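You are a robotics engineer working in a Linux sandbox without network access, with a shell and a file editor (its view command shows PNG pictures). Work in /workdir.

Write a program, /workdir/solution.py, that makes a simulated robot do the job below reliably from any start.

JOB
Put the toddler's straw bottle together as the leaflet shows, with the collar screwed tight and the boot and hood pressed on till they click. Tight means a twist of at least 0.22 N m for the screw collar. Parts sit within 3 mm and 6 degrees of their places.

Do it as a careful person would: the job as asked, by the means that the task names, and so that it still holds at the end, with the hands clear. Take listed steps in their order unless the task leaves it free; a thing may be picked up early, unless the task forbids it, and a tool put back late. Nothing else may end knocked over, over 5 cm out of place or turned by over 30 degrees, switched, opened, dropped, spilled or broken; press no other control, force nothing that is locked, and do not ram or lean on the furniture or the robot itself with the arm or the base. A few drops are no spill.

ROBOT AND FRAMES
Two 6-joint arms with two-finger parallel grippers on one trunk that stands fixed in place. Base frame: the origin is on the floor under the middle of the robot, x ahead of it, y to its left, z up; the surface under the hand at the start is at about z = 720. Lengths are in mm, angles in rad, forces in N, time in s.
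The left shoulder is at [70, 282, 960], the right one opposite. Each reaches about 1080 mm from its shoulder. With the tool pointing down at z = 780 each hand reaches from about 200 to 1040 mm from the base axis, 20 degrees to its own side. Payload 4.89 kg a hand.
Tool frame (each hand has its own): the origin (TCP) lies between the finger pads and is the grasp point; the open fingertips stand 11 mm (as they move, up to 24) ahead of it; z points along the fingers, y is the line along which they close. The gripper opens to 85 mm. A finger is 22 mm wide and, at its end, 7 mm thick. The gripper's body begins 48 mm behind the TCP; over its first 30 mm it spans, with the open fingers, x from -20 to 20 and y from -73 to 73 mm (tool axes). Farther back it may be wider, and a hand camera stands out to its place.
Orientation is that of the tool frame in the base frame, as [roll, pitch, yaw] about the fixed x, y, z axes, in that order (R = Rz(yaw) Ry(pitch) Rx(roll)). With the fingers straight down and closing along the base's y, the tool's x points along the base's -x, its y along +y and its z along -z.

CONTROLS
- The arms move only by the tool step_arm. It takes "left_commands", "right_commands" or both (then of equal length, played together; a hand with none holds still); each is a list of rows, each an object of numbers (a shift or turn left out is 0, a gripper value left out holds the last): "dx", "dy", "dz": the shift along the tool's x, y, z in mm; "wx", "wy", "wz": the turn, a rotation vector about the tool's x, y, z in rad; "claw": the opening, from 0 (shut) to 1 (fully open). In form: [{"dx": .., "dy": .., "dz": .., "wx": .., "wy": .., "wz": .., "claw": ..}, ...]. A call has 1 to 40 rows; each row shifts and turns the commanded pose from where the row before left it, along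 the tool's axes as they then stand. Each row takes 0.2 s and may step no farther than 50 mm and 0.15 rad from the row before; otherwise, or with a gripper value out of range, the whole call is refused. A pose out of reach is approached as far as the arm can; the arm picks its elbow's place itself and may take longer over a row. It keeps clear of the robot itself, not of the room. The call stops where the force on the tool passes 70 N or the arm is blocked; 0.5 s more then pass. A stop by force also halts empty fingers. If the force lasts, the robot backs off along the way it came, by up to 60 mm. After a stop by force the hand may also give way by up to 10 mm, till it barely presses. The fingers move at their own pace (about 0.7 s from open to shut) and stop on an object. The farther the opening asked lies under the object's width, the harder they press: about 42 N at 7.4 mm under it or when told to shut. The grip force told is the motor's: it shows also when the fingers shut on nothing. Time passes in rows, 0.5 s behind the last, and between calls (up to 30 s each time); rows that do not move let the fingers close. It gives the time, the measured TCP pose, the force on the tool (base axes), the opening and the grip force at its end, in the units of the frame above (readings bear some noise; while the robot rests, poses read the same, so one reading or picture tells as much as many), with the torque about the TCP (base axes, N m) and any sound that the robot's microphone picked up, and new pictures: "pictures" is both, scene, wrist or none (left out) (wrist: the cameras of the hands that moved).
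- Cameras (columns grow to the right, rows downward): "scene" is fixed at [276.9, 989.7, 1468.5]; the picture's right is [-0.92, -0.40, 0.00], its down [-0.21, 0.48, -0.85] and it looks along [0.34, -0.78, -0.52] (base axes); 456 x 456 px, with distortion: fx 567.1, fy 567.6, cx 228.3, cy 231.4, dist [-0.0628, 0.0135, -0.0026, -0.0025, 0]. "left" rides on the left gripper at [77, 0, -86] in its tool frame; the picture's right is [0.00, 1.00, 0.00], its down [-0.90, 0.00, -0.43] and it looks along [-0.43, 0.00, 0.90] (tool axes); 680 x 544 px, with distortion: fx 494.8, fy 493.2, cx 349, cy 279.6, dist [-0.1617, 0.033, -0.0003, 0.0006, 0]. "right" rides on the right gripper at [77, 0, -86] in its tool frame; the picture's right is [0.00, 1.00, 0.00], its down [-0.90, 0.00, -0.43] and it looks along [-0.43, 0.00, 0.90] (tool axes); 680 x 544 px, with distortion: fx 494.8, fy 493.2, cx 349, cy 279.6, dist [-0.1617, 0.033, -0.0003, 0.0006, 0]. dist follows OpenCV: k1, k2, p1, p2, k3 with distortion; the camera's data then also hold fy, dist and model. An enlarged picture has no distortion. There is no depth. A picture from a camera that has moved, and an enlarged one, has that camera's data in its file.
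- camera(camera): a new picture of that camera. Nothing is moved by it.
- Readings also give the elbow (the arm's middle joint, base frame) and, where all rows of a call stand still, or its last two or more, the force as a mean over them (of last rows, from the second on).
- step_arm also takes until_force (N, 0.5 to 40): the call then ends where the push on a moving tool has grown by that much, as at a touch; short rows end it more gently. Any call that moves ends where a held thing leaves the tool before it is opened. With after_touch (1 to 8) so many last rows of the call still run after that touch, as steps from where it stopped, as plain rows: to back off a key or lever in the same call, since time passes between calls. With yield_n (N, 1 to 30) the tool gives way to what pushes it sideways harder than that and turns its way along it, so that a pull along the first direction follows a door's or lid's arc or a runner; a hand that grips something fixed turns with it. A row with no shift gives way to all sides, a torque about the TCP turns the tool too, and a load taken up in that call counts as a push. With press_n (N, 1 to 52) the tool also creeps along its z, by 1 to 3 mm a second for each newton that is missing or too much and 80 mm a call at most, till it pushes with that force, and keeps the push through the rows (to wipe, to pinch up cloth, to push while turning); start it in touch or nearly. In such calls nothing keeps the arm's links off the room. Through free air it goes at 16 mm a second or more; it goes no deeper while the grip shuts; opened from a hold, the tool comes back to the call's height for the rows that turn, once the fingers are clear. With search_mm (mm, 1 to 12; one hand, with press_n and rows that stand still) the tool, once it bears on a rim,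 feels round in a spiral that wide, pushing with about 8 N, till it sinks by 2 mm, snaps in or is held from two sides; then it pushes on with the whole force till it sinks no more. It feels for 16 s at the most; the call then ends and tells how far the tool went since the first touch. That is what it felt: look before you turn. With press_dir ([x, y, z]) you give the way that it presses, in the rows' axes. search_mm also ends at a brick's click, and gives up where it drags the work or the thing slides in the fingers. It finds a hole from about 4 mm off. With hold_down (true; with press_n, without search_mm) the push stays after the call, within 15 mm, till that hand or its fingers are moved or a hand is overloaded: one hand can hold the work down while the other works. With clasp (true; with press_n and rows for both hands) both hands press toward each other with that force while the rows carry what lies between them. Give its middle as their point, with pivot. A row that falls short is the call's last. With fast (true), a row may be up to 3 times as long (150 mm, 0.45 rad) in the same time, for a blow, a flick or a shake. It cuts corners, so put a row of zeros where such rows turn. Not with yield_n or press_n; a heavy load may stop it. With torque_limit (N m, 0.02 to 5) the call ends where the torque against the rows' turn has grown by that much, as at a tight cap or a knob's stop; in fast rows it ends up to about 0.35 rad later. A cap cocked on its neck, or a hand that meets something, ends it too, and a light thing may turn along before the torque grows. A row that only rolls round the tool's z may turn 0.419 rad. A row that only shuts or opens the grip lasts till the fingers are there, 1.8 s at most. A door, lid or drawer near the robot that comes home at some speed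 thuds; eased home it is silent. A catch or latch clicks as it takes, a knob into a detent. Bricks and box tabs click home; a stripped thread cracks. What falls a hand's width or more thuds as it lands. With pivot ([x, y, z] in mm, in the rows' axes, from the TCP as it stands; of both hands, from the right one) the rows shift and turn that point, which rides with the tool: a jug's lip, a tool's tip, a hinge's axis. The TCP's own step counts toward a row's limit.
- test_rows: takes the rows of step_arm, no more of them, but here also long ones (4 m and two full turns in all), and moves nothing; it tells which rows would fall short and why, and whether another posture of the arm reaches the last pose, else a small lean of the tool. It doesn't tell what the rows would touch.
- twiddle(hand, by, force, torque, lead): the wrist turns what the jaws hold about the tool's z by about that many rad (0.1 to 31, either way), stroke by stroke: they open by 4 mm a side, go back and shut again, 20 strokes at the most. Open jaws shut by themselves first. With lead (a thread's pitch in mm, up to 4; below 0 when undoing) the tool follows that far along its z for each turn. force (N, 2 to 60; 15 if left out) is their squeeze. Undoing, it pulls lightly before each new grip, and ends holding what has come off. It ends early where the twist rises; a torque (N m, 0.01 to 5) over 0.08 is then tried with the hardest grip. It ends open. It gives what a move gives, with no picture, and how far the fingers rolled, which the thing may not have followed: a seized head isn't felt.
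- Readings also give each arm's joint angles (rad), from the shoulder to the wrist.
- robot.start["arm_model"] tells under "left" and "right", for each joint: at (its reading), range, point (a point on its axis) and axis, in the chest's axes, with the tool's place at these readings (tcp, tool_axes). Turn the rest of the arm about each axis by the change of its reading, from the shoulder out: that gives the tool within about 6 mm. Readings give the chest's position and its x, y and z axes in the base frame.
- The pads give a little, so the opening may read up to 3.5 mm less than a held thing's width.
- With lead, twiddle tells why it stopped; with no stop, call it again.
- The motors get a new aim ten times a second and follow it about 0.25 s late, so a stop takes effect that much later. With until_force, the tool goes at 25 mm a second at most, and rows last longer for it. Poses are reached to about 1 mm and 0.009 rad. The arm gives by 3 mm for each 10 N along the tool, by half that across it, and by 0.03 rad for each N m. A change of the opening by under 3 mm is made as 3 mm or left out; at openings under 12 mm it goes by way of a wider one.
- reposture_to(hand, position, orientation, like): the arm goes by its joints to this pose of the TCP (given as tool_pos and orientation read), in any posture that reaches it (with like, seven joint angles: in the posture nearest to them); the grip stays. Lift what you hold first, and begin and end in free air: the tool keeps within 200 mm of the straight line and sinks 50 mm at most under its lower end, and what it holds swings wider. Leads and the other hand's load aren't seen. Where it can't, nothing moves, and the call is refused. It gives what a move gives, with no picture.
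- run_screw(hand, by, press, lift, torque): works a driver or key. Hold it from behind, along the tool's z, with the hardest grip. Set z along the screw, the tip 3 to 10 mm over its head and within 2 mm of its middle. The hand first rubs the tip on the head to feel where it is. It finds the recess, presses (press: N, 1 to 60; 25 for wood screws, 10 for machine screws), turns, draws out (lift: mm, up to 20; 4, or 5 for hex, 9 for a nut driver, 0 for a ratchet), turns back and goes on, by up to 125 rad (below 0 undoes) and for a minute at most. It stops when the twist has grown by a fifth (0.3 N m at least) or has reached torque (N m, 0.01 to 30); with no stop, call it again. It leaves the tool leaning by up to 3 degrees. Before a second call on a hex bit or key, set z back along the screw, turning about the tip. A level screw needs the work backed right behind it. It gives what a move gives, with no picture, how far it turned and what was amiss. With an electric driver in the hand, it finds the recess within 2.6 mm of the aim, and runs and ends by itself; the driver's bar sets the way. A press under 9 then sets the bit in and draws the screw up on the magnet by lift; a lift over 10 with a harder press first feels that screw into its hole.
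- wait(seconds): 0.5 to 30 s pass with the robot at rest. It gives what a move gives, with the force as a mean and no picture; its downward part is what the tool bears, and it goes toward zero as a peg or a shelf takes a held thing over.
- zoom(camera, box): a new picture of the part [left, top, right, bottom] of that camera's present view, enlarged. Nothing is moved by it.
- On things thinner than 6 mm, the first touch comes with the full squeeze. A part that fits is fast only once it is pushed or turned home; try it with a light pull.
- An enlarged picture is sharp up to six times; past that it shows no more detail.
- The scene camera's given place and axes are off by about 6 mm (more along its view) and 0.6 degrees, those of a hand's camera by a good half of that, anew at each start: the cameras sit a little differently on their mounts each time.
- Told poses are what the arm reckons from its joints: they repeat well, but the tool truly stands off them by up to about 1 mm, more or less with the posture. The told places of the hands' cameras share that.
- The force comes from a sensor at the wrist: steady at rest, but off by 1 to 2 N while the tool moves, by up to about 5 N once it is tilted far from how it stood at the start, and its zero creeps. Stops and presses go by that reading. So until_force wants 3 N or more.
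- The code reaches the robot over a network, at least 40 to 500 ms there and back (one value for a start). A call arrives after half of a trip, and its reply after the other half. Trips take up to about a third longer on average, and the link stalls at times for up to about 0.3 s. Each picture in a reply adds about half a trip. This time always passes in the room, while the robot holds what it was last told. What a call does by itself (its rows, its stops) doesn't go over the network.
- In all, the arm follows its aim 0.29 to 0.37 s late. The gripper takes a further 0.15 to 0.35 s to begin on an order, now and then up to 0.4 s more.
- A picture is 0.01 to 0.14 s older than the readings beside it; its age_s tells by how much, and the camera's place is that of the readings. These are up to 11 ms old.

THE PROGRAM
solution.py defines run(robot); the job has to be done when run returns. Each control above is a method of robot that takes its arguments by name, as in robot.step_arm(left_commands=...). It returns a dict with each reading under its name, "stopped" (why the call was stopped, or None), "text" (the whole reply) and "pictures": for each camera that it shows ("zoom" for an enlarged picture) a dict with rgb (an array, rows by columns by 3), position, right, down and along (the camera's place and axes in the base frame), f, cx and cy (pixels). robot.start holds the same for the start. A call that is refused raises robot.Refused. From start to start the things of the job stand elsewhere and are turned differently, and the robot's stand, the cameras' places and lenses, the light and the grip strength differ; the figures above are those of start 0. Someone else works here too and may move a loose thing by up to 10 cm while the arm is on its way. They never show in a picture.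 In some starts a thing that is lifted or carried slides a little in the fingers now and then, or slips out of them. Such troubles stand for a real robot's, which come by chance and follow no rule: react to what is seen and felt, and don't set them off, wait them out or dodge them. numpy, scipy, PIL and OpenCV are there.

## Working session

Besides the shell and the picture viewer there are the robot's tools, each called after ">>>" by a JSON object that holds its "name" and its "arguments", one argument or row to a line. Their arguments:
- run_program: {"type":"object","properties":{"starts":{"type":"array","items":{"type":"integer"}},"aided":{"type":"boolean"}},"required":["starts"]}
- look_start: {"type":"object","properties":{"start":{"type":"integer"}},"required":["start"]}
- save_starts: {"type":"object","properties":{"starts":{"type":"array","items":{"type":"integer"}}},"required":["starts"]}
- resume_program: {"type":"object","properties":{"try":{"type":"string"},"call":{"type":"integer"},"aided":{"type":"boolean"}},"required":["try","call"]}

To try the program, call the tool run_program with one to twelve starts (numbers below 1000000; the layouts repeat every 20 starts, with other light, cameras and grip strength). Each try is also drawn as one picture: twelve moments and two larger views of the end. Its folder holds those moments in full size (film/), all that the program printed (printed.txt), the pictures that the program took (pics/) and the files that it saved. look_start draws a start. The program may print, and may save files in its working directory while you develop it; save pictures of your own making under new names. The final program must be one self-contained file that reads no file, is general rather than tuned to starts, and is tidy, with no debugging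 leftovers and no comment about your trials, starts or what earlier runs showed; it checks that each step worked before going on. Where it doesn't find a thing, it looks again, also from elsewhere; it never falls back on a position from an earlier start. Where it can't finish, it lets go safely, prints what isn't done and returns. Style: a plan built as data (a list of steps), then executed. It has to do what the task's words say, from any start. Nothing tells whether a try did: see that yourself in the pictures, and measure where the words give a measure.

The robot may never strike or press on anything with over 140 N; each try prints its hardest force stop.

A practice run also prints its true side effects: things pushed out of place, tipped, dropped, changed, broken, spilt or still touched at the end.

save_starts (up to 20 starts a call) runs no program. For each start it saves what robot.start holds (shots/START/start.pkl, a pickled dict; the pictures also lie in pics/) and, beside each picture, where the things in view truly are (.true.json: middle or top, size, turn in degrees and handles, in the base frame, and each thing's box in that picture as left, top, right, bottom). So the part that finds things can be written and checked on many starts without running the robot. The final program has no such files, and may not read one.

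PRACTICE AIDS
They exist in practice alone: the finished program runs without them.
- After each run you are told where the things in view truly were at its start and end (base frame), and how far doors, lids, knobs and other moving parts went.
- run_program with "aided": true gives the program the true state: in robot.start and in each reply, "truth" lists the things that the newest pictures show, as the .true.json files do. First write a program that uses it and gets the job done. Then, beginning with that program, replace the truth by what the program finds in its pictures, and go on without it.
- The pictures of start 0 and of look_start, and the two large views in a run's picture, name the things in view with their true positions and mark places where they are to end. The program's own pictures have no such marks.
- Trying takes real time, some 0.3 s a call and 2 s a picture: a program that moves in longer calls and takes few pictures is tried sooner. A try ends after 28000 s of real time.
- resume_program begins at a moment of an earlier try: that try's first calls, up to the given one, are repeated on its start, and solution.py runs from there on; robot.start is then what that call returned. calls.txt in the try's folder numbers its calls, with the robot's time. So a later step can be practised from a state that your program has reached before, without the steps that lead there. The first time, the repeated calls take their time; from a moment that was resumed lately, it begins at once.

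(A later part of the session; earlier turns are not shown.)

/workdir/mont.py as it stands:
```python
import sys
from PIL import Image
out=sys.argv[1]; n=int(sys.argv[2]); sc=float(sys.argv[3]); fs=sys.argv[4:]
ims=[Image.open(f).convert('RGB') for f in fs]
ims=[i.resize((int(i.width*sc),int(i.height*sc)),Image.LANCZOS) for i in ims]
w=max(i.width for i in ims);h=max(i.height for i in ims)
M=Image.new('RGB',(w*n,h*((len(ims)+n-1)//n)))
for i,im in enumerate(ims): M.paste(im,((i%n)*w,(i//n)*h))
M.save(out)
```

>>> {"name": "run_program", "arguments": {
  "starts": [0],
  "aided": true
}}

```text
start 0: the program ran to its end; ended at 171 s after 105 calls; force stops 0; side effects: none; picture: runs/009_start0/film.png
truly, at the start (base frame, mm): bottle boot middle [654.0, 79.0, 733.0], turned 163.0 degrees; handle ring middle [830.0, 258.0, 760.0], turned -85.0 degrees; neck ring middle [708.0, 212.0, 734.0], turned 5.0 degrees; straw disc middle [660.0, -79.0, 736.0], turned -4.0 degrees; valve straw middle [814.0, -179.0, 795.0], turned -4.0 degrees; drinking spout middle [654.0, -169.0, 745.0], turned -4.0 degrees; toddler bottle middle [700.0, 307.0, 789.0], turned -85.0 degrees; screw collar middle [740.0, -84.0, 740.0], turned -4.0 degrees; spout hood middle [821.0, -95.0, 745.0], turned -4.0 degrees; lid parts tray middle [737.0, -129.0, 742.0], turned -94.0 degrees; straw bottle tray middle [764.0, 262.0, 756.0], turned -85.0 degrees
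truly, at the end (base frame, mm): bottle boot middle [654.0, 79.0, 733.0], turned 164.0 degrees; handle ring middle [655.0, 79.0, 803.0], turned -105.0 degrees; neck ring middle [709.0, 212.0, 734.0], turned 5.0 degrees; straw disc middle [660.0, -79.0, 736.0], turned -4.0 degrees; valve straw middle [814.0, -179.0, 795.0], turned -4.0 degrees; drinking spout middle [654.0, -169.0, 745.0], turned -4.0 degrees; toddler bottle middle [654.0, 79.0, 790.0], turned -101.0 degrees; screw collar middle [740.0, -84.0, 740.0], turned -4.0 degrees; spout hood middle [821.0, -95.0, 745.0], turned -4.0 degrees; lid parts tray middle [737.0, -129.0, 742.0], turned -94.0 degrees; straw bottle leaflet middle [1010.0, 50.0, 853.0], turned -90.0 degrees; straw bottle tray middle [764.0, 262.0, 756.0], turned -85.0 degrees
 0.6   0.36] axis [-5.74  1.42] sup 0.97
   held [ 0.38 -0.39 19.03] [-6.15 12.1 ] tool-aim [-0.08  0.56  0.36]
left [-0.62 -0.14 -0.18]
  t99.5 l {'until_force': 4}  p[654.7  79.3 848.5] F[-0.3 -0.7  1.3] M[0.1, -0.06, 0.0] w54.9 g20.1 stopped in row 16 (left hand): the force on the tool changed by as much as was asked; the  
foot over target foot 103.68274198487495 seat 105
  t101.1 l {} 0.7858823529411765 p[654.6  79.3 848.5] F[-0.5 -0.5  1. ] M[0.07, -0.07, 0.0] w67.1 g0.1  
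  t106.5 l {} 0.8235294117647058 p[654.8  79.3 960.1] F[-0.3 -1.   0.3] M[0.15, -0.03, -0.01] w69.9 g0.2  
see ring [708.57 211.82 732.8 ] d [ 0.57 -0.18  0.8 ] axis [0.06 0.07] sup 0.93
  t113.2 l {} 0.18823529411764706 p[708.5 212.5 812.9] F[-0.4 -0.5  0.4] M[0.08, -0.05, 0.01] w16.4 g0.1  
  t116.7 l {'until_force': 6}  p[687.3 210.5 759.2] F[ 0.  -0.6  0.4] M[0.09, 0.0, 0.0] w16.4 g0.0  
  t118.3 l {} 0.0 p[687.2 210.5 759.2] F[ 0.1 -0.6  0.7] M[0.08, 0.02, 0.0] w0.0 g31.5  
expected [  0.54 -21.3   26.4 ]
held ring [705.77 210.54 758.76] d [-2.8  -1.28 -4.03] axis [16.53 -6.73] sup 0.19
   held [  2.19 -18.86  29.74] [  2.68 -15.69] tool-aim [-0.49  0.43 -0.69]
target bottle [654.45  77.97 726.18] d [-0.02 -0.38  0.52] axis [-0.86  1.24] sup 0.82
held ring [650.88  78.01 862.93] d [-3.45 -0.13 -3.25] axis [17.54 -5.93] sup 0.43
   held [  3.87 -15.5   33.08] [ -3.83 -33.26] tool-aim [0.12 0.32 0.18]
near bottle [654.33  78.41 726.18] d [-0.12  0.44  0.  ] axis [-0.8   1.44] sup 0.92
err [ 3.44  0.13 -4.85] axis [17.42 -5.87]
held ring [652.48  77.39 857.45] d [-1.66 -0.12 -0.48] axis [8.24 2.13] sup 0.48
   held [  5.38 -13.44  33.74] [ -9.48 -22.52] tool-aim [0.62 0.51 0.25]
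left [1.86 0.75 0.72]
  t133.0 l {'until_force': 3}  p[640.7  85.6 882.4] F[-0.4 -0.1  0.6] M[0.03, -0.04, 0.0] w0.0 g31.0  
foot over target foot 122.57677039485861 seat 128
  t136.1 l {} 0.16470588235294117 p[640.6  85.6 882.4] F[-0.2  0.1  0.7] M[-0.01, -0.02, -0.01] w14.0 g0.0  
  t140.3 l {} 0.8235294117647058 p[640.1  85.8 941.9] F[-0.8 -0.5  0.1] M[0.08, -0.11, -0.02] w70.7 g0.1  
see ring [654.28  79.65 838.27] d [-0.08  1.55  1.09] axis [-3.44 15.88] sup 0.51
calib right [-1.81 -1.64  2.32] [ 5.42 -1.31  3.63] [ 2.03 -0.23  0.32] [739.8  -84.53 725.55] 6 1.1051689671874916
MOUNT [-1.8081954537176628, -1.6425352692870414, 2.320260700923641, 0.005418791624261988, -0.001308182047640506, 0.003629628720571399, 2.0302884147646787, -0.23156759249479228, 0.3169279070340849]
BOTTLE [654.45  77.97 726.18]
```

```bash
cd /workdir; D=$(ls -d runs/* | tail -1); echo $D; grep -vE "^  t.* \{\} " $D/printed.txt | cut -c1-150 | head -48; tail -2 $D/calls.txt; python3 mont.py pics/m.png 4 .6 $(ls $D/dbg_*.jpg | tail -7)
```

```text
runs/009_start0
calib left [ 0.3  -1.17 -1.63] [ 1.24 -1.91 -0.55] [-0.31  0.45 -1.19] [653.6   78.76 720.36] 6 0.8099203015067679
MOUNT [0.29690504370906823, -1.1725808353398972, -1.6292861691639369, 0.0012422117269226482, -0.0019073094015909144, -0.0005500283670167504, -0.314835
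see bottle [699.62 306.11 725.47] d [-0.38 -0.89  1.47] axis [-0.72 -0.54] sup 0.94
  t35.5 l {'until_force': 6}  p[699.5 306.4 855.7] F[-0.6 -0.3  0.1] M[0.05, -0.09, 0.01] w53.3 g0.1  
expected [ -0.09   0.07 130.07] [ 0. -0. -1.]
held bottle [699.59 306.09 754.3 ] d [-0.03 -0.02 -1.18] axis [-0.38  0.32] sup 0.91
   held [  0.56  -0.72 131.09] [-3.47  2.5 ] tool-aim [ 0.12  0.48 -0.15]
target boot [653.39  78.82 720.73] d [-0.21  0.07  0.37] axis [ 0.28 -0.78] sup 1.0
held bottle [654.03  79.62 756.83] d [0.63 0.82 0.1 ] axis [-1.83 -3.64] sup 0.94
   held [  0.66  -0.72 131.21] [-5.31  2.4 ] tool-aim [0.26 0.41 0.22]
near boot [653.29  78.81 720.74] d [-0.1  -0.01  0.01] axis [ 0.29 -0.78] sup 0.97
err [-0.56 -0.91 -8.31] axis [-1.94 -3.6 ]
held bottle [653.8   78.68 748.03] d [ 1.05  0.77 -0.28] axis [-1.92 -4.25] sup 0.95
   held [  0.67  -0.68 131.24] [-5.73  2.03] tool-aim [ 0.55  0.33 -0.25]
left [-0.41  0.12  0.7 ]
  t54.2 l {'until_force': 4}  p[653.4  78.5 858.4] F[-0.1 -0.3  0.7] M[0.03, -0.04, 0.0] w40.8 g40.7 stopped in row 13 (left hand): the force on the t
foot over target foot 6.496139840257229 seat 5
  t56.8 l {'press_n': 25}  p[655.1  77.5 857.6] F[-1.9  0.4 24. ] M[0.04, 0.01, 0.0] w40.8 g41.3  
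5.696139840257274
  t59.5 l {'press_n': 35}  p[654.7  78.  852.1] F[-5.8  2.3 32.2] M[0.08, -0.1, 0.01] w40.3 g39.6  {'heard': 'snap'}
0.19613984025727405
see bottle [654.04  78.29 726.68] d [ 0.65 -0.53  0.95] axis [-2.57  0.96] sup 0.9
see handles [829.8  257.77 786.41] d [-0.2  -0.23  0.41] axis [-0.43  1.7 ] sup 0.95
  t79.3 l {'until_force': 6}  p[829.9 257.8 805.6] F[-0.1 -0.5  1.2] M[0.07, -0.02, -0.01] w67.1 g0.1  
expected [ 0.03 -0.3  18.78] [-0.    0.02 -1.  ]
held handles [830.25 257.84 861.84] d [0.45 0.07 0.43] axis [1.93 0.39] sup 0.93
   held [ 0.43 -0.43 19.03] [-3.84  8.12] tool-aim [0.19 0.37 0.68]
target bottle [654.47  78.35 725.66] d [ 0.43  0.06 -1.02] axis [0.4  1.97] sup 0.88
held handles [653.87  79.03 865.74] d [-0.66  0.41  0.08] axis [-6.18  1.45] sup 0.97
   held [ 0.38 -0.4  19.03] [-6.03 12.47] tool-aim [-0.7   0.32  0.08]
near bottle [654.36  78.33 725.65] d [-0.11 -0.02 -0.01] axis [0.39 2.23] sup 1.0
err [ 0.66 -0.53 -8.18] axis [-6.13  1.44]
held handles [655.14  78.75 857.84] d [-0.04  0.6   0.36] axis [-5.74  1.42] sup 0.97
   held [ 0.38 -0.39 19.03] [-6.15 12.1 ] tool-aim [-0.08  0.56  0.36]
left [-0.62 -0.14 -0.18]
  t99.5 l {'until_force': 4}  p[654.7  79.3 848.5] F[-0.3 -0.7  1.3] M[0.1, -0.06, 0.0] w54.9 g20.1 stopped in row 16 (left hand): the force on the to
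foot over target foot 103.68274198487495 seat 105
see ring [708.57 211.82 732.8 ] d [ 0.57 -0.18  0.8 ] axis [0.06 0.07] sup 0.93
  t116.7 l {'until_force': 6}  p[687.3 210.5 759.2] F[ 0.  -0.6  0.4] M[0.09, 0.0, 0.0] w16.4 g0.0  
expected [  0.54 -21.3   26.4 ]
held ring [705.77 210.54 758.76] d [-2.8  -1.28 -4.03] axis [16.53 -6.73] sup 0.19
   held [  2.19 -18.86  29.74] [  2.68 -15.69] tool-aim [-0.49  0.43 -0.69]
target bottle [654.45  77.97 726.18] d [-0.02 -0.38  0.52] axis [-0.86  1.24] sup 0.82
held ring [650.88  78.01 862.93] d [-3.45 -0.13 -3.25] axis [17.54 -5.93] sup 0.43
   held [  3.87 -15.5   33.08] [ -3.83 -33.26] tool-aim [0.12 0.32 0.18]
near bottle [654.33  78.41 726.18] d [-0.12  0.44  0.  ] axis [-0.8   1.44] sup 0.92
err [ 3.44  0.13 -4.85] axis [17.42 -5.87]
held ring [652.48  77.39 857.45] d [-1.66 -0.12 -0.48] axis [8.24 2.13] sup 0.48
104 168.1 s zoom
105 170.9 s step_arm
```

View /workdir/pics/m.png

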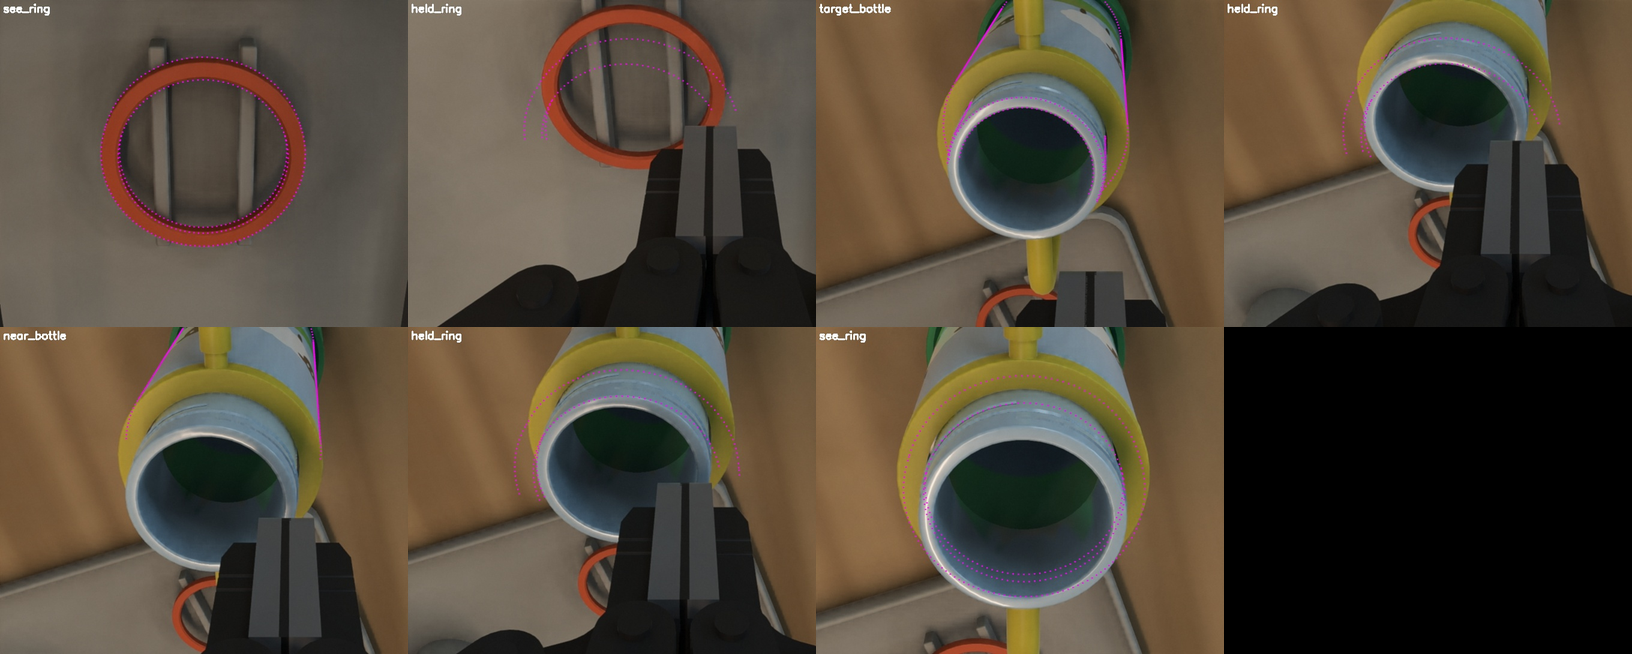

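```bash
cd /workdir && ls -la . dev runs && cat dev/p1.py
```

```text
.:
total 60
drwxr-xr-x  7 agent agent  4096 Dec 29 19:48 .
drwxr-xr-x 22 root  root   4096 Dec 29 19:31 ..
drwxr-xr-x  2 agent agent  4096 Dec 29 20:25 dev
-rw-r--r--  1 agent agent   409 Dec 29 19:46 mont.py
drwxr-xr-x  2 agent agent  4096 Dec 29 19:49 pics
drwxr-xr-x 10 agent agent  4096 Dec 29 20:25 runs
drwxr-xr-x 22 agent agent  4096 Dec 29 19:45 shots
-rw-r--r--  1 agent agent 26914 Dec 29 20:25 solution.py
drwxr-xr-x  3 agent agent  4096 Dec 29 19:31 start0

dev:
total 100
drwxr-xr-x 2 agent agent  4096 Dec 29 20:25 .
drwxr-xr-x 7 agent agent  4096 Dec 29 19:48 ..
-rw-r--r-- 1 agent agent  3222 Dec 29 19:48 base.py
-rw-r--r-- 1 agent agent  1016 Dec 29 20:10 dbg.py
-rw-r--r-- 1 agent agent   847 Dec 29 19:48 e1.py
-rw-r--r-- 1 agent agent  1265 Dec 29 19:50 e2.py
-rw-r--r-- 1 agent agent  3070 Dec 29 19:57 e3.py
-rw-r--r-- 1 agent agent  4578 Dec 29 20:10 e4.py
-rw-r--r-- 1 agent agent  1754 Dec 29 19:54 meas.py
-rw-r--r-- 1 agent agent 13266 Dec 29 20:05 p1.py
-rw-r--r-- 1 agent agent  6098 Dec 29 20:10 p2.py
-rw-r--r-- 1 agent agent  1224 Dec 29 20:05 r4.py
-rw-r--r-- 1 agent agent  1160 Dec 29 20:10 r5.py
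-rw-r--r-- 1 agent agent  1155 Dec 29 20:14 r6.py
-rw-r--r-- 1 agent agent  1956 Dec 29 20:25 r7.py
-rw-r--r-- 1 agent agent   742 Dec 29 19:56 t1.py
-rw-r--r-- 1 agent agent   847 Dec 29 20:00 t2.py
-rw-r--r-- 1 agent agent  2118 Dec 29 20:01 t3.py
-rw-r--r-- 1 agent agent   738 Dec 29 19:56 tools.py
-rw-r--r-- 1 agent agent  1803 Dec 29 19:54 vis.py

runs:
total 40
drwxr-xr-x 10 agent agent 4096 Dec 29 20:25 .
drwxr-xr-x  7 agent agent 4096 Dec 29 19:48 ..
drwxr-xr-x  4 agent agent 4096 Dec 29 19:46 002_start4
drwxr-xr-x  4 agent agent 4096 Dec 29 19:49 003_start0
drwxr-xr-x  4 agent agent 4096 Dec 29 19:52 004_start0
drwxr-xr-x  4 agent agent 4096 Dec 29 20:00 005_start0
drwxr-xr-x  4 agent agent 4096 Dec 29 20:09 006_start0
drwxr-xr-x  4 agent agent 4096 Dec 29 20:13 007_start0
drwxr-xr-x  4 agent agent 4096 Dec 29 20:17 008_start0
drwxr-xr-x  4 agent agent 4096 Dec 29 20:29 009_start0
import math

import cv2
import numpy as np
from scipy.optimize import least_squares
from scipy.spatial.transform import Rotation

# ---------------------------------------------------------------- geometry

UP = np.array([0.0, 0.0, 1.0])


def turn(vector):
    return Rotation.from_rotvec(vector).as_matrix()


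def turn_vector(matrix):
    return Rotation.from_matrix(matrix).as_rotvec()


def unit(v):
    return v / np.linalg.norm(v, axis=-1, keepdims=True)


def align(a, b):
    """The shortest rotation that takes the direction a to b."""
    cross = np.cross(a, b)
    size = np.linalg.norm(cross)
    if size < 1e-9:
        return np.eye(3) if a @ b > 0 else turn(math.pi * unit(np.cross(a, [0.6, 0.8, 0.1])))
    return turn(cross / size * math.atan2(size, a @ b))


def fingers_down(yaw=0.0, lean=0.0):
    """Tool axes with the fingers down, leaned away from the camera's side and turned about the vertical."""
    return turn([0, 0, yaw]) @ turn([0, -lean, 0]) @ np.diag([-1.0, 1.0, -1.0])


class Shape:
    """A turned part: its section as (radius, height, is it a visible crease), counter-clockwise."""

    CELL = 0.1

    def __init__(self, *section):
        self.points = np.array([s[:2] for s in section], float)
        self.crease = [len(s) > 2 for s in section]
        self.radius, self.height = self.points.max(0)
        solid = np.zeros((int(self.height / self.CELL) + 41, int(self.radius / self.CELL) + 21), np.uint8)
        cv2.fillPoly(solid, [np.round(self.points / self.CELL + [0, 20]).astype(np.int32)], 1)
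        self.solid = cv2.erode(solid, np.ones((5, 5), np.uint8)) > 0

    def contains(self, P):
        col = (np.hypot(P[..., 0], P[..., 1]) / self.CELL).astype(int)
        row = (P[..., 2] / self.CELL + 20).astype(int)
        return self.solid[row.clip(0, self.solid.shape[0] - 1), col.clip(0, self.solid.shape[1] - 1)]

    def hides(self, P, eye):
        reach = math.hypot(self.height, 2 * self.radius)
        steps = np.r_[0.4:4:0.4, 4:reach:1.0]
        return self.contains(P[:, None] + unit(eye - P)[:, None] * steps[:, None]).any(1)

    def edges(self, eye, spacing=1.2):
        """Points and tangents of the creases and outlines that show from eye, in the part's frame."""
        ahead = np.roll(self.points, -1, 0) - self.points
        normals = unit(ahead[:, ::-1] * [1, -1])
        eye_r, eye_angle = math.hypot(eye[0], eye[1]) + 1e-6, math.atan2(eye[1], eye[0])
        points, tangents = [], []
        for i, (r, z) in enumerate(self.points):
            if r > 0:
                a = np.linspace(0, 2 * math.pi, max(20, int(2 * math.pi * r / spacing)), endpoint=False)
                before, after = (n[0] * (eye_r * np.cos(a - eye_angle) - r) + n[1] * (eye[2] - z) > 0
                                 for n in (normals[i - 1], normals[i]))
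                a = a[(before != after) | (before & self.crease[i])]
                points.append(np.c_[r * np.cos(a), r * np.sin(a), z + 0 * a])
                tangents.append(np.c_[-np.sin(a), np.cos(a), 0 * a])
            nr, nz = normals[i]
            length = np.linalg.norm(ahead[i])
            if nr > 0.1 and length > 2.5:
                cosine = (r - nz * (eye[2] - z) / nr) / eye_r
                if abs(cosine) < 1:
                    count = int(length / spacing)
                    rz = self.points[i] + ahead[i] * ((np.arange(count) + 0.5) / count)[:, None]
                    for a in (eye_angle - math.acos(cosine), eye_angle + math.acos(cosine)):
                        spread = np.array([[math.cos(a), math.sin(a), 0], [0, 0, 1]])
                        points.append(rz @ spread)
                        tangents.append(np.tile(ahead[i] / length @ spread, (count, 1)))
        P, T = np.vstack(points), np.vstack(tangents)
        shown = ~self.hides(P, eye)
        return P[shown], T[shown]


C = "crease"
SHAPES = {
    "boot": Shape((0, 0), (28, 0), (30.9, 3), (30.9, 26, C), (28.6, 26, C), (27.3, 24.9, C), (27.3, 3), (0, 3)),
    "bottle": Shape((0, 0), (24.5, 0), (26.3, 1), (27, 3), (27, 102.5), (26.4, 104.2), (25, 105), (20.4, 105),
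                    (20.4, 129.3), (20.0, 130, C), (17.35, 130, C), (17.35, 3), (0, 3)),
    "handles": Shape((22.1, 0), (27.4, 0), (27.4, 6, C), (21.1, 6, C), (21.1, 1)),
    "ring": Shape((22.1, 0), (25.4, 0), (25.4, 3.5), (25.0, 4), (21.1, 4, C), (21.1, 1)),
    "disc": Shape((4.15, 0), (15, 0), (16.8, 4), (16.8, 12), (20.4, 12), (20.4, 15, C), (8, 15), (8, 24),
                  (7, 25), (5.4, 25, C), (4.15, 23.8, C)),
    "straw": Shape((0, 0), (3.5, 0), (3.5, 130), (6, 130), (6, 141), (5, 142), (2.2, 142, C), (2.2, 141), (0, 141)),
    "spout": Shape((9, 0), (20.4, 0), (20.4, 3, C), (12.1, 3), (12.1, 23.3), (5.7, 40.5), (4, 42), (2.05, 42, C),
                   (2.05, 30), (9, 22)),
    "collar": Shape((21, 0), (26, 0), (26, 23.8), (24.8, 25), (19.5, 25), (19.5, 30.7, C), (18.6, 32),
                    (13.15, 32, C), (13.15, 22), (21, 22)),
    "hood": Shape((20, 0), (23.5, 0), (23.5, 35), (23.2, 37.1), (22.4, 39), (21.2, 40.7), (19.5, 41.9),
                  (17.6, 42.7), (15.5, 43), (0, 43), (0, 41), (20, 38)),
}


class Pose:
    """Where a turned part is: the middle of its foot and the direction of its axis."""

    def __init__(self, foot, axis=UP):
        self.foot, self.axis = np.array(foot, float), unit(np.array(axis, float))
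        self.frame = align(UP, self.axis)

    def at(self, height):
        return self.foot + height * self.axis

    def world(self, P):
        return P @ self.frame.T + self.foot

    def local(self, P):
        return (P - self.foot) @ self.frame

    def moved(self, step, pivot=0.0):
        axis = turn(self.frame @ [step[3], step[4], 0]) @ self.axis
        return Pose(self.at(pivot) + step[:3] - pivot * axis, axis)

    @property
    def tilt(self):
        return math.acos(np.clip(self.axis[2], -1, 1))


# ---------------------------------------------------------------- pictures

CAMERA_PLACE = np.array([77.0, 0.0, -86.3])
CAMERA_AXES = turn([0, -math.asin(0.43), 0]) @ np.array([[0.0, -1, 0], [1, 0, 0], [0, 0, 1]])


class View:
    """A hand camera's picture. mount: its measured shift and turn in its own axes, and its told place's bias."""

    def __init__(self, picture, mount=np.zeros(9)):
        self.rgb = np.ascontiguousarray(picture["rgb"])
        self.told_eye = np.array(picture["position"], float)
        self.told_axes = Rotation.from_matrix(np.array([picture[k] for k in ("right", "down", "along")]).T).as_matrix()
        self.focal = np.array([picture["f"], picture.get("fy", picture["f"])], float)
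        self.centre = np.array([picture["cx"], picture["cy"]], float)
        self.dist = None if picture.get("dist") is None else np.array(picture["dist"], float)
        self.size = np.array(self.rgb.shape[1::-1])
        self.smooth = cv2.GaussianBlur(self.rgb.astype(np.float32), (0, 0), 0.9)
        self.set_mount(mount)

    def set_mount(self, mount):
        self.eye = self.told_eye - mount[6:] + self.told_axes @ mount[:3]
        self.axes = self.told_axes @ turn(mount[3:6])
        self.tool_axes = self.told_axes @ CAMERA_AXES.T
        self.tool = self.told_eye - mount[6:] - self.tool_axes @ CAMERA_PLACE

    def project(self, P):
        d = (P - self.eye) @ self.axes
        depth = np.maximum(d[..., 2], 1.0)
        x, y = d[..., 0] / depth, d[..., 1] / depth
        if self.dist is not None:
            k1, k2, p1, p2, k3 = self.dist
            r2 = np.minimum(x * x + y * y, 1.5)
            g = 1 + r2 * (k1 + r2 * (k2 + r2 * k3))
            x, y = x * g + 2 * p1 * x * y + p2 * (r2 + 2 * x * x), y * g + p1 * (r2 + 2 * y * y) + 2 * p2 * x * y
        return np.stack([x, y], -1) * self.focal + self.centre

    def rays(self, uv):
        xy = (np.array(uv, float).reshape(-1, 2) - self.centre) / self.focal
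        if self.dist is not None:
            xy = cv2.undistortPoints(xy[:, None], np.eye(3), self.dist)[:, 0]
        return unit(np.c_[xy, np.ones(len(xy))] @ self.axes.T)

    def on_level(self, uv, z):
        rays = self.rays(uv)
        return self.eye + rays * ((z - self.eye[2]) / rays[:, 2])[:, None]

    def inside(self, uv, margin=2):
        return ((uv >= margin) & (uv <= self.size - 1 - margin)).all(-1)

    def scale(self, point):
        """Pixels to the millimetre at a point."""
        return self.focal[0] / max((point - self.eye) @ self.axes[:, 2], 1.0)

    def sample(self, uv, image=None):
        uv = uv.astype(np.float32)
        return cv2.remap(self.smooth if image is None else image, uv[..., 0], uv[..., 1], cv2.INTER_LINEAR,
                         borderMode=cv2.BORDER_REPLICATE)


def outline(view, shape, pose, hidden=None, spacing=1.2):
    """The part's edges that a view should show: points in the part's frame, pixels, and normals in the picture."""
    P, T = shape.edges(pose.local(view.eye), spacing)
    uv = view.project(pose.world(P))
    along = unit(view.project(pose.world(P + 0.01 * T)) - uv + 1e-12)
    keep = view.inside(uv)
    if hidden is not None:
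        keep &= ~hidden(pose.world(P), view.eye)
    return P[keep], uv[keep], (along[:, ::-1] * [1, -1])[keep]


def nearest_edges(view, uv, normals, reach):
    """For each pixel: the offset along its normal to the most telling edge within reach, and that edge's strength."""
    span = int(math.ceil(reach)) + 2
    offsets = np.arange(-span, span + 0.25, 0.5)
    line = view.sample(uv[:, None] + normals[:, None] * offsets[:, None])
    slope = np.linalg.norm(line[:, 2:] - line[:, :-2], axis=-1)
    left, mid, right = slope[:, :-2], slope[:, 1:-1], slope[:, 2:]
    offsets = offsets[2:-2]
    worth = np.sqrt(mid) * (mid >= left) * (mid > right) * np.exp(-(offsets / reach) ** 2)
    best = worth.argmax(1)
    left, mid, right, worth = (a[np.arange(len(uv)), best] for a in (left, mid, right, worth))
    fine = 0.25 * (left - right) / np.minimum(left - 2 * mid + right, -1e-6)
    return offsets[best] + fine.clip(-0.5, 0.5), mid * (worth > 0)


def best_shift(view, uv, normals, reach):
    """The shift in the picture, within reach, that lays the edges best on those that it shows."""
    shrink = min(1.0, 14.0 / reach)
    image = cv2.resize(view.smooth, None, fx=shrink, fy=shrink, interpolation=cv2.INTER_AREA)
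    gx, gy = cv2.Sobel(image, cv2.CV_32F, 1, 0) / 8, cv2.Sobel(image, cv2.CV_32F, 0, 1) / 8
    tensor = np.dstack([(gx * gx).sum(2), 2 * (gx * gy).sum(2), (gy * gy).sum(2)])
    span = int(reach * shrink) + 1
    shifts = np.mgrid[-span:span + 1, -span:span + 1].reshape(2, -1).T
    J = view.sample(((uv + 0.5) * shrink - 0.5)[:, None] + shifts, tensor)
    nx, ny = normals[:, :1], normals[:, 1:]
    across = J[..., 0] * nx * nx + J[..., 1] * nx * ny + J[..., 2] * ny * ny
    total = J[..., 0] + J[..., 2] + 1.0
    score = ((across / total).clip(0, 1) ** 2 * np.minimum(total, 400) ** 0.25).sum(0)
    return shifts[score.argmax()] / shrink


class Fit:
    """A part's pose as found by its edges; support is the share of them that the pictures bear out."""

    def __init__(self, pose, support, matches):
        self.pose, self.support, self.matches = pose, support, matches


def fit(views, shape, pose, slack, search=0.0, hidden=None, pivot=0.0):
    """Lay a shape on the edges in the views. slack: how far (x, y, z, two tilts) may plausibly be off."""
    slack = np.array(slack, float)
    if search:
        view = views[0]
        _, uv, normals = outline(view, shape, pose, hidden)
        if len(uv) < 20:
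            return Fit(pose, 0.0, [])
        anchor = pose.at(pivot)
        seen = view.project(anchor) + best_shift(view, uv, normals, search * view.scale(anchor))
        ray = view.rays(seen)[0]
        across = np.eye(3) - np.outer(ray, ray)
        weight = np.diag(0.01 / slack[:3] ** 2)
        pose = Pose(pose.foot + np.linalg.solve(across + weight, across @ (view.eye - anchor)), pose.axis)
    start, step = pose, np.zeros(5)
    for reach_mm in (1.6, 1.0, 0.7, 0.5, 0.35, 0.35):
        matches, good, count = [], 0, 0
        for view in views:
            P, uv, normals = outline(view, shape, pose, hidden)
            if len(P) < 20:
                continue
            scale = view.scale(pose.at(pivot))
            offset, strength = nearest_edges(view, uv, normals, max(reach_mm * scale, 1.5))
            weight = np.sqrt(np.clip((strength - 1.0) / 8.0, 0, 1)) / max(0.3 * reach_mm * scale, 0.5)
            matches.append((view, P, uv + normals * offset[:, None], normals, weight))
            good += np.sum((strength > 2.0) & (np.abs(offset) < max(0.3 * scale, 0.8)))
            count += len(P)
        if not matches:
            return Fit(pose, 0.0, [])

        def misfit(x):
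            trial = start.moved(x, pivot)
            return np.concatenate([softened(edge_misfit(m, trial)) for m in matches] + [3 * x / slack])

        step = least_squares(misfit, step, x_scale=[1, 1, 1, 0.02, 0.02], max_nfev=8, method="lm").x
        pose = start.moved(step, pivot)
    return Fit(pose, good / count, matches)


def edge_misfit(match, pose):
    view, P, seen, normals, weight = match
    return ((view.project(pose.world(P)) - seen) * normals).sum(1) * weight


def softened(error):
    return np.sign(error) * np.sqrt(np.log1p(error * error))
```

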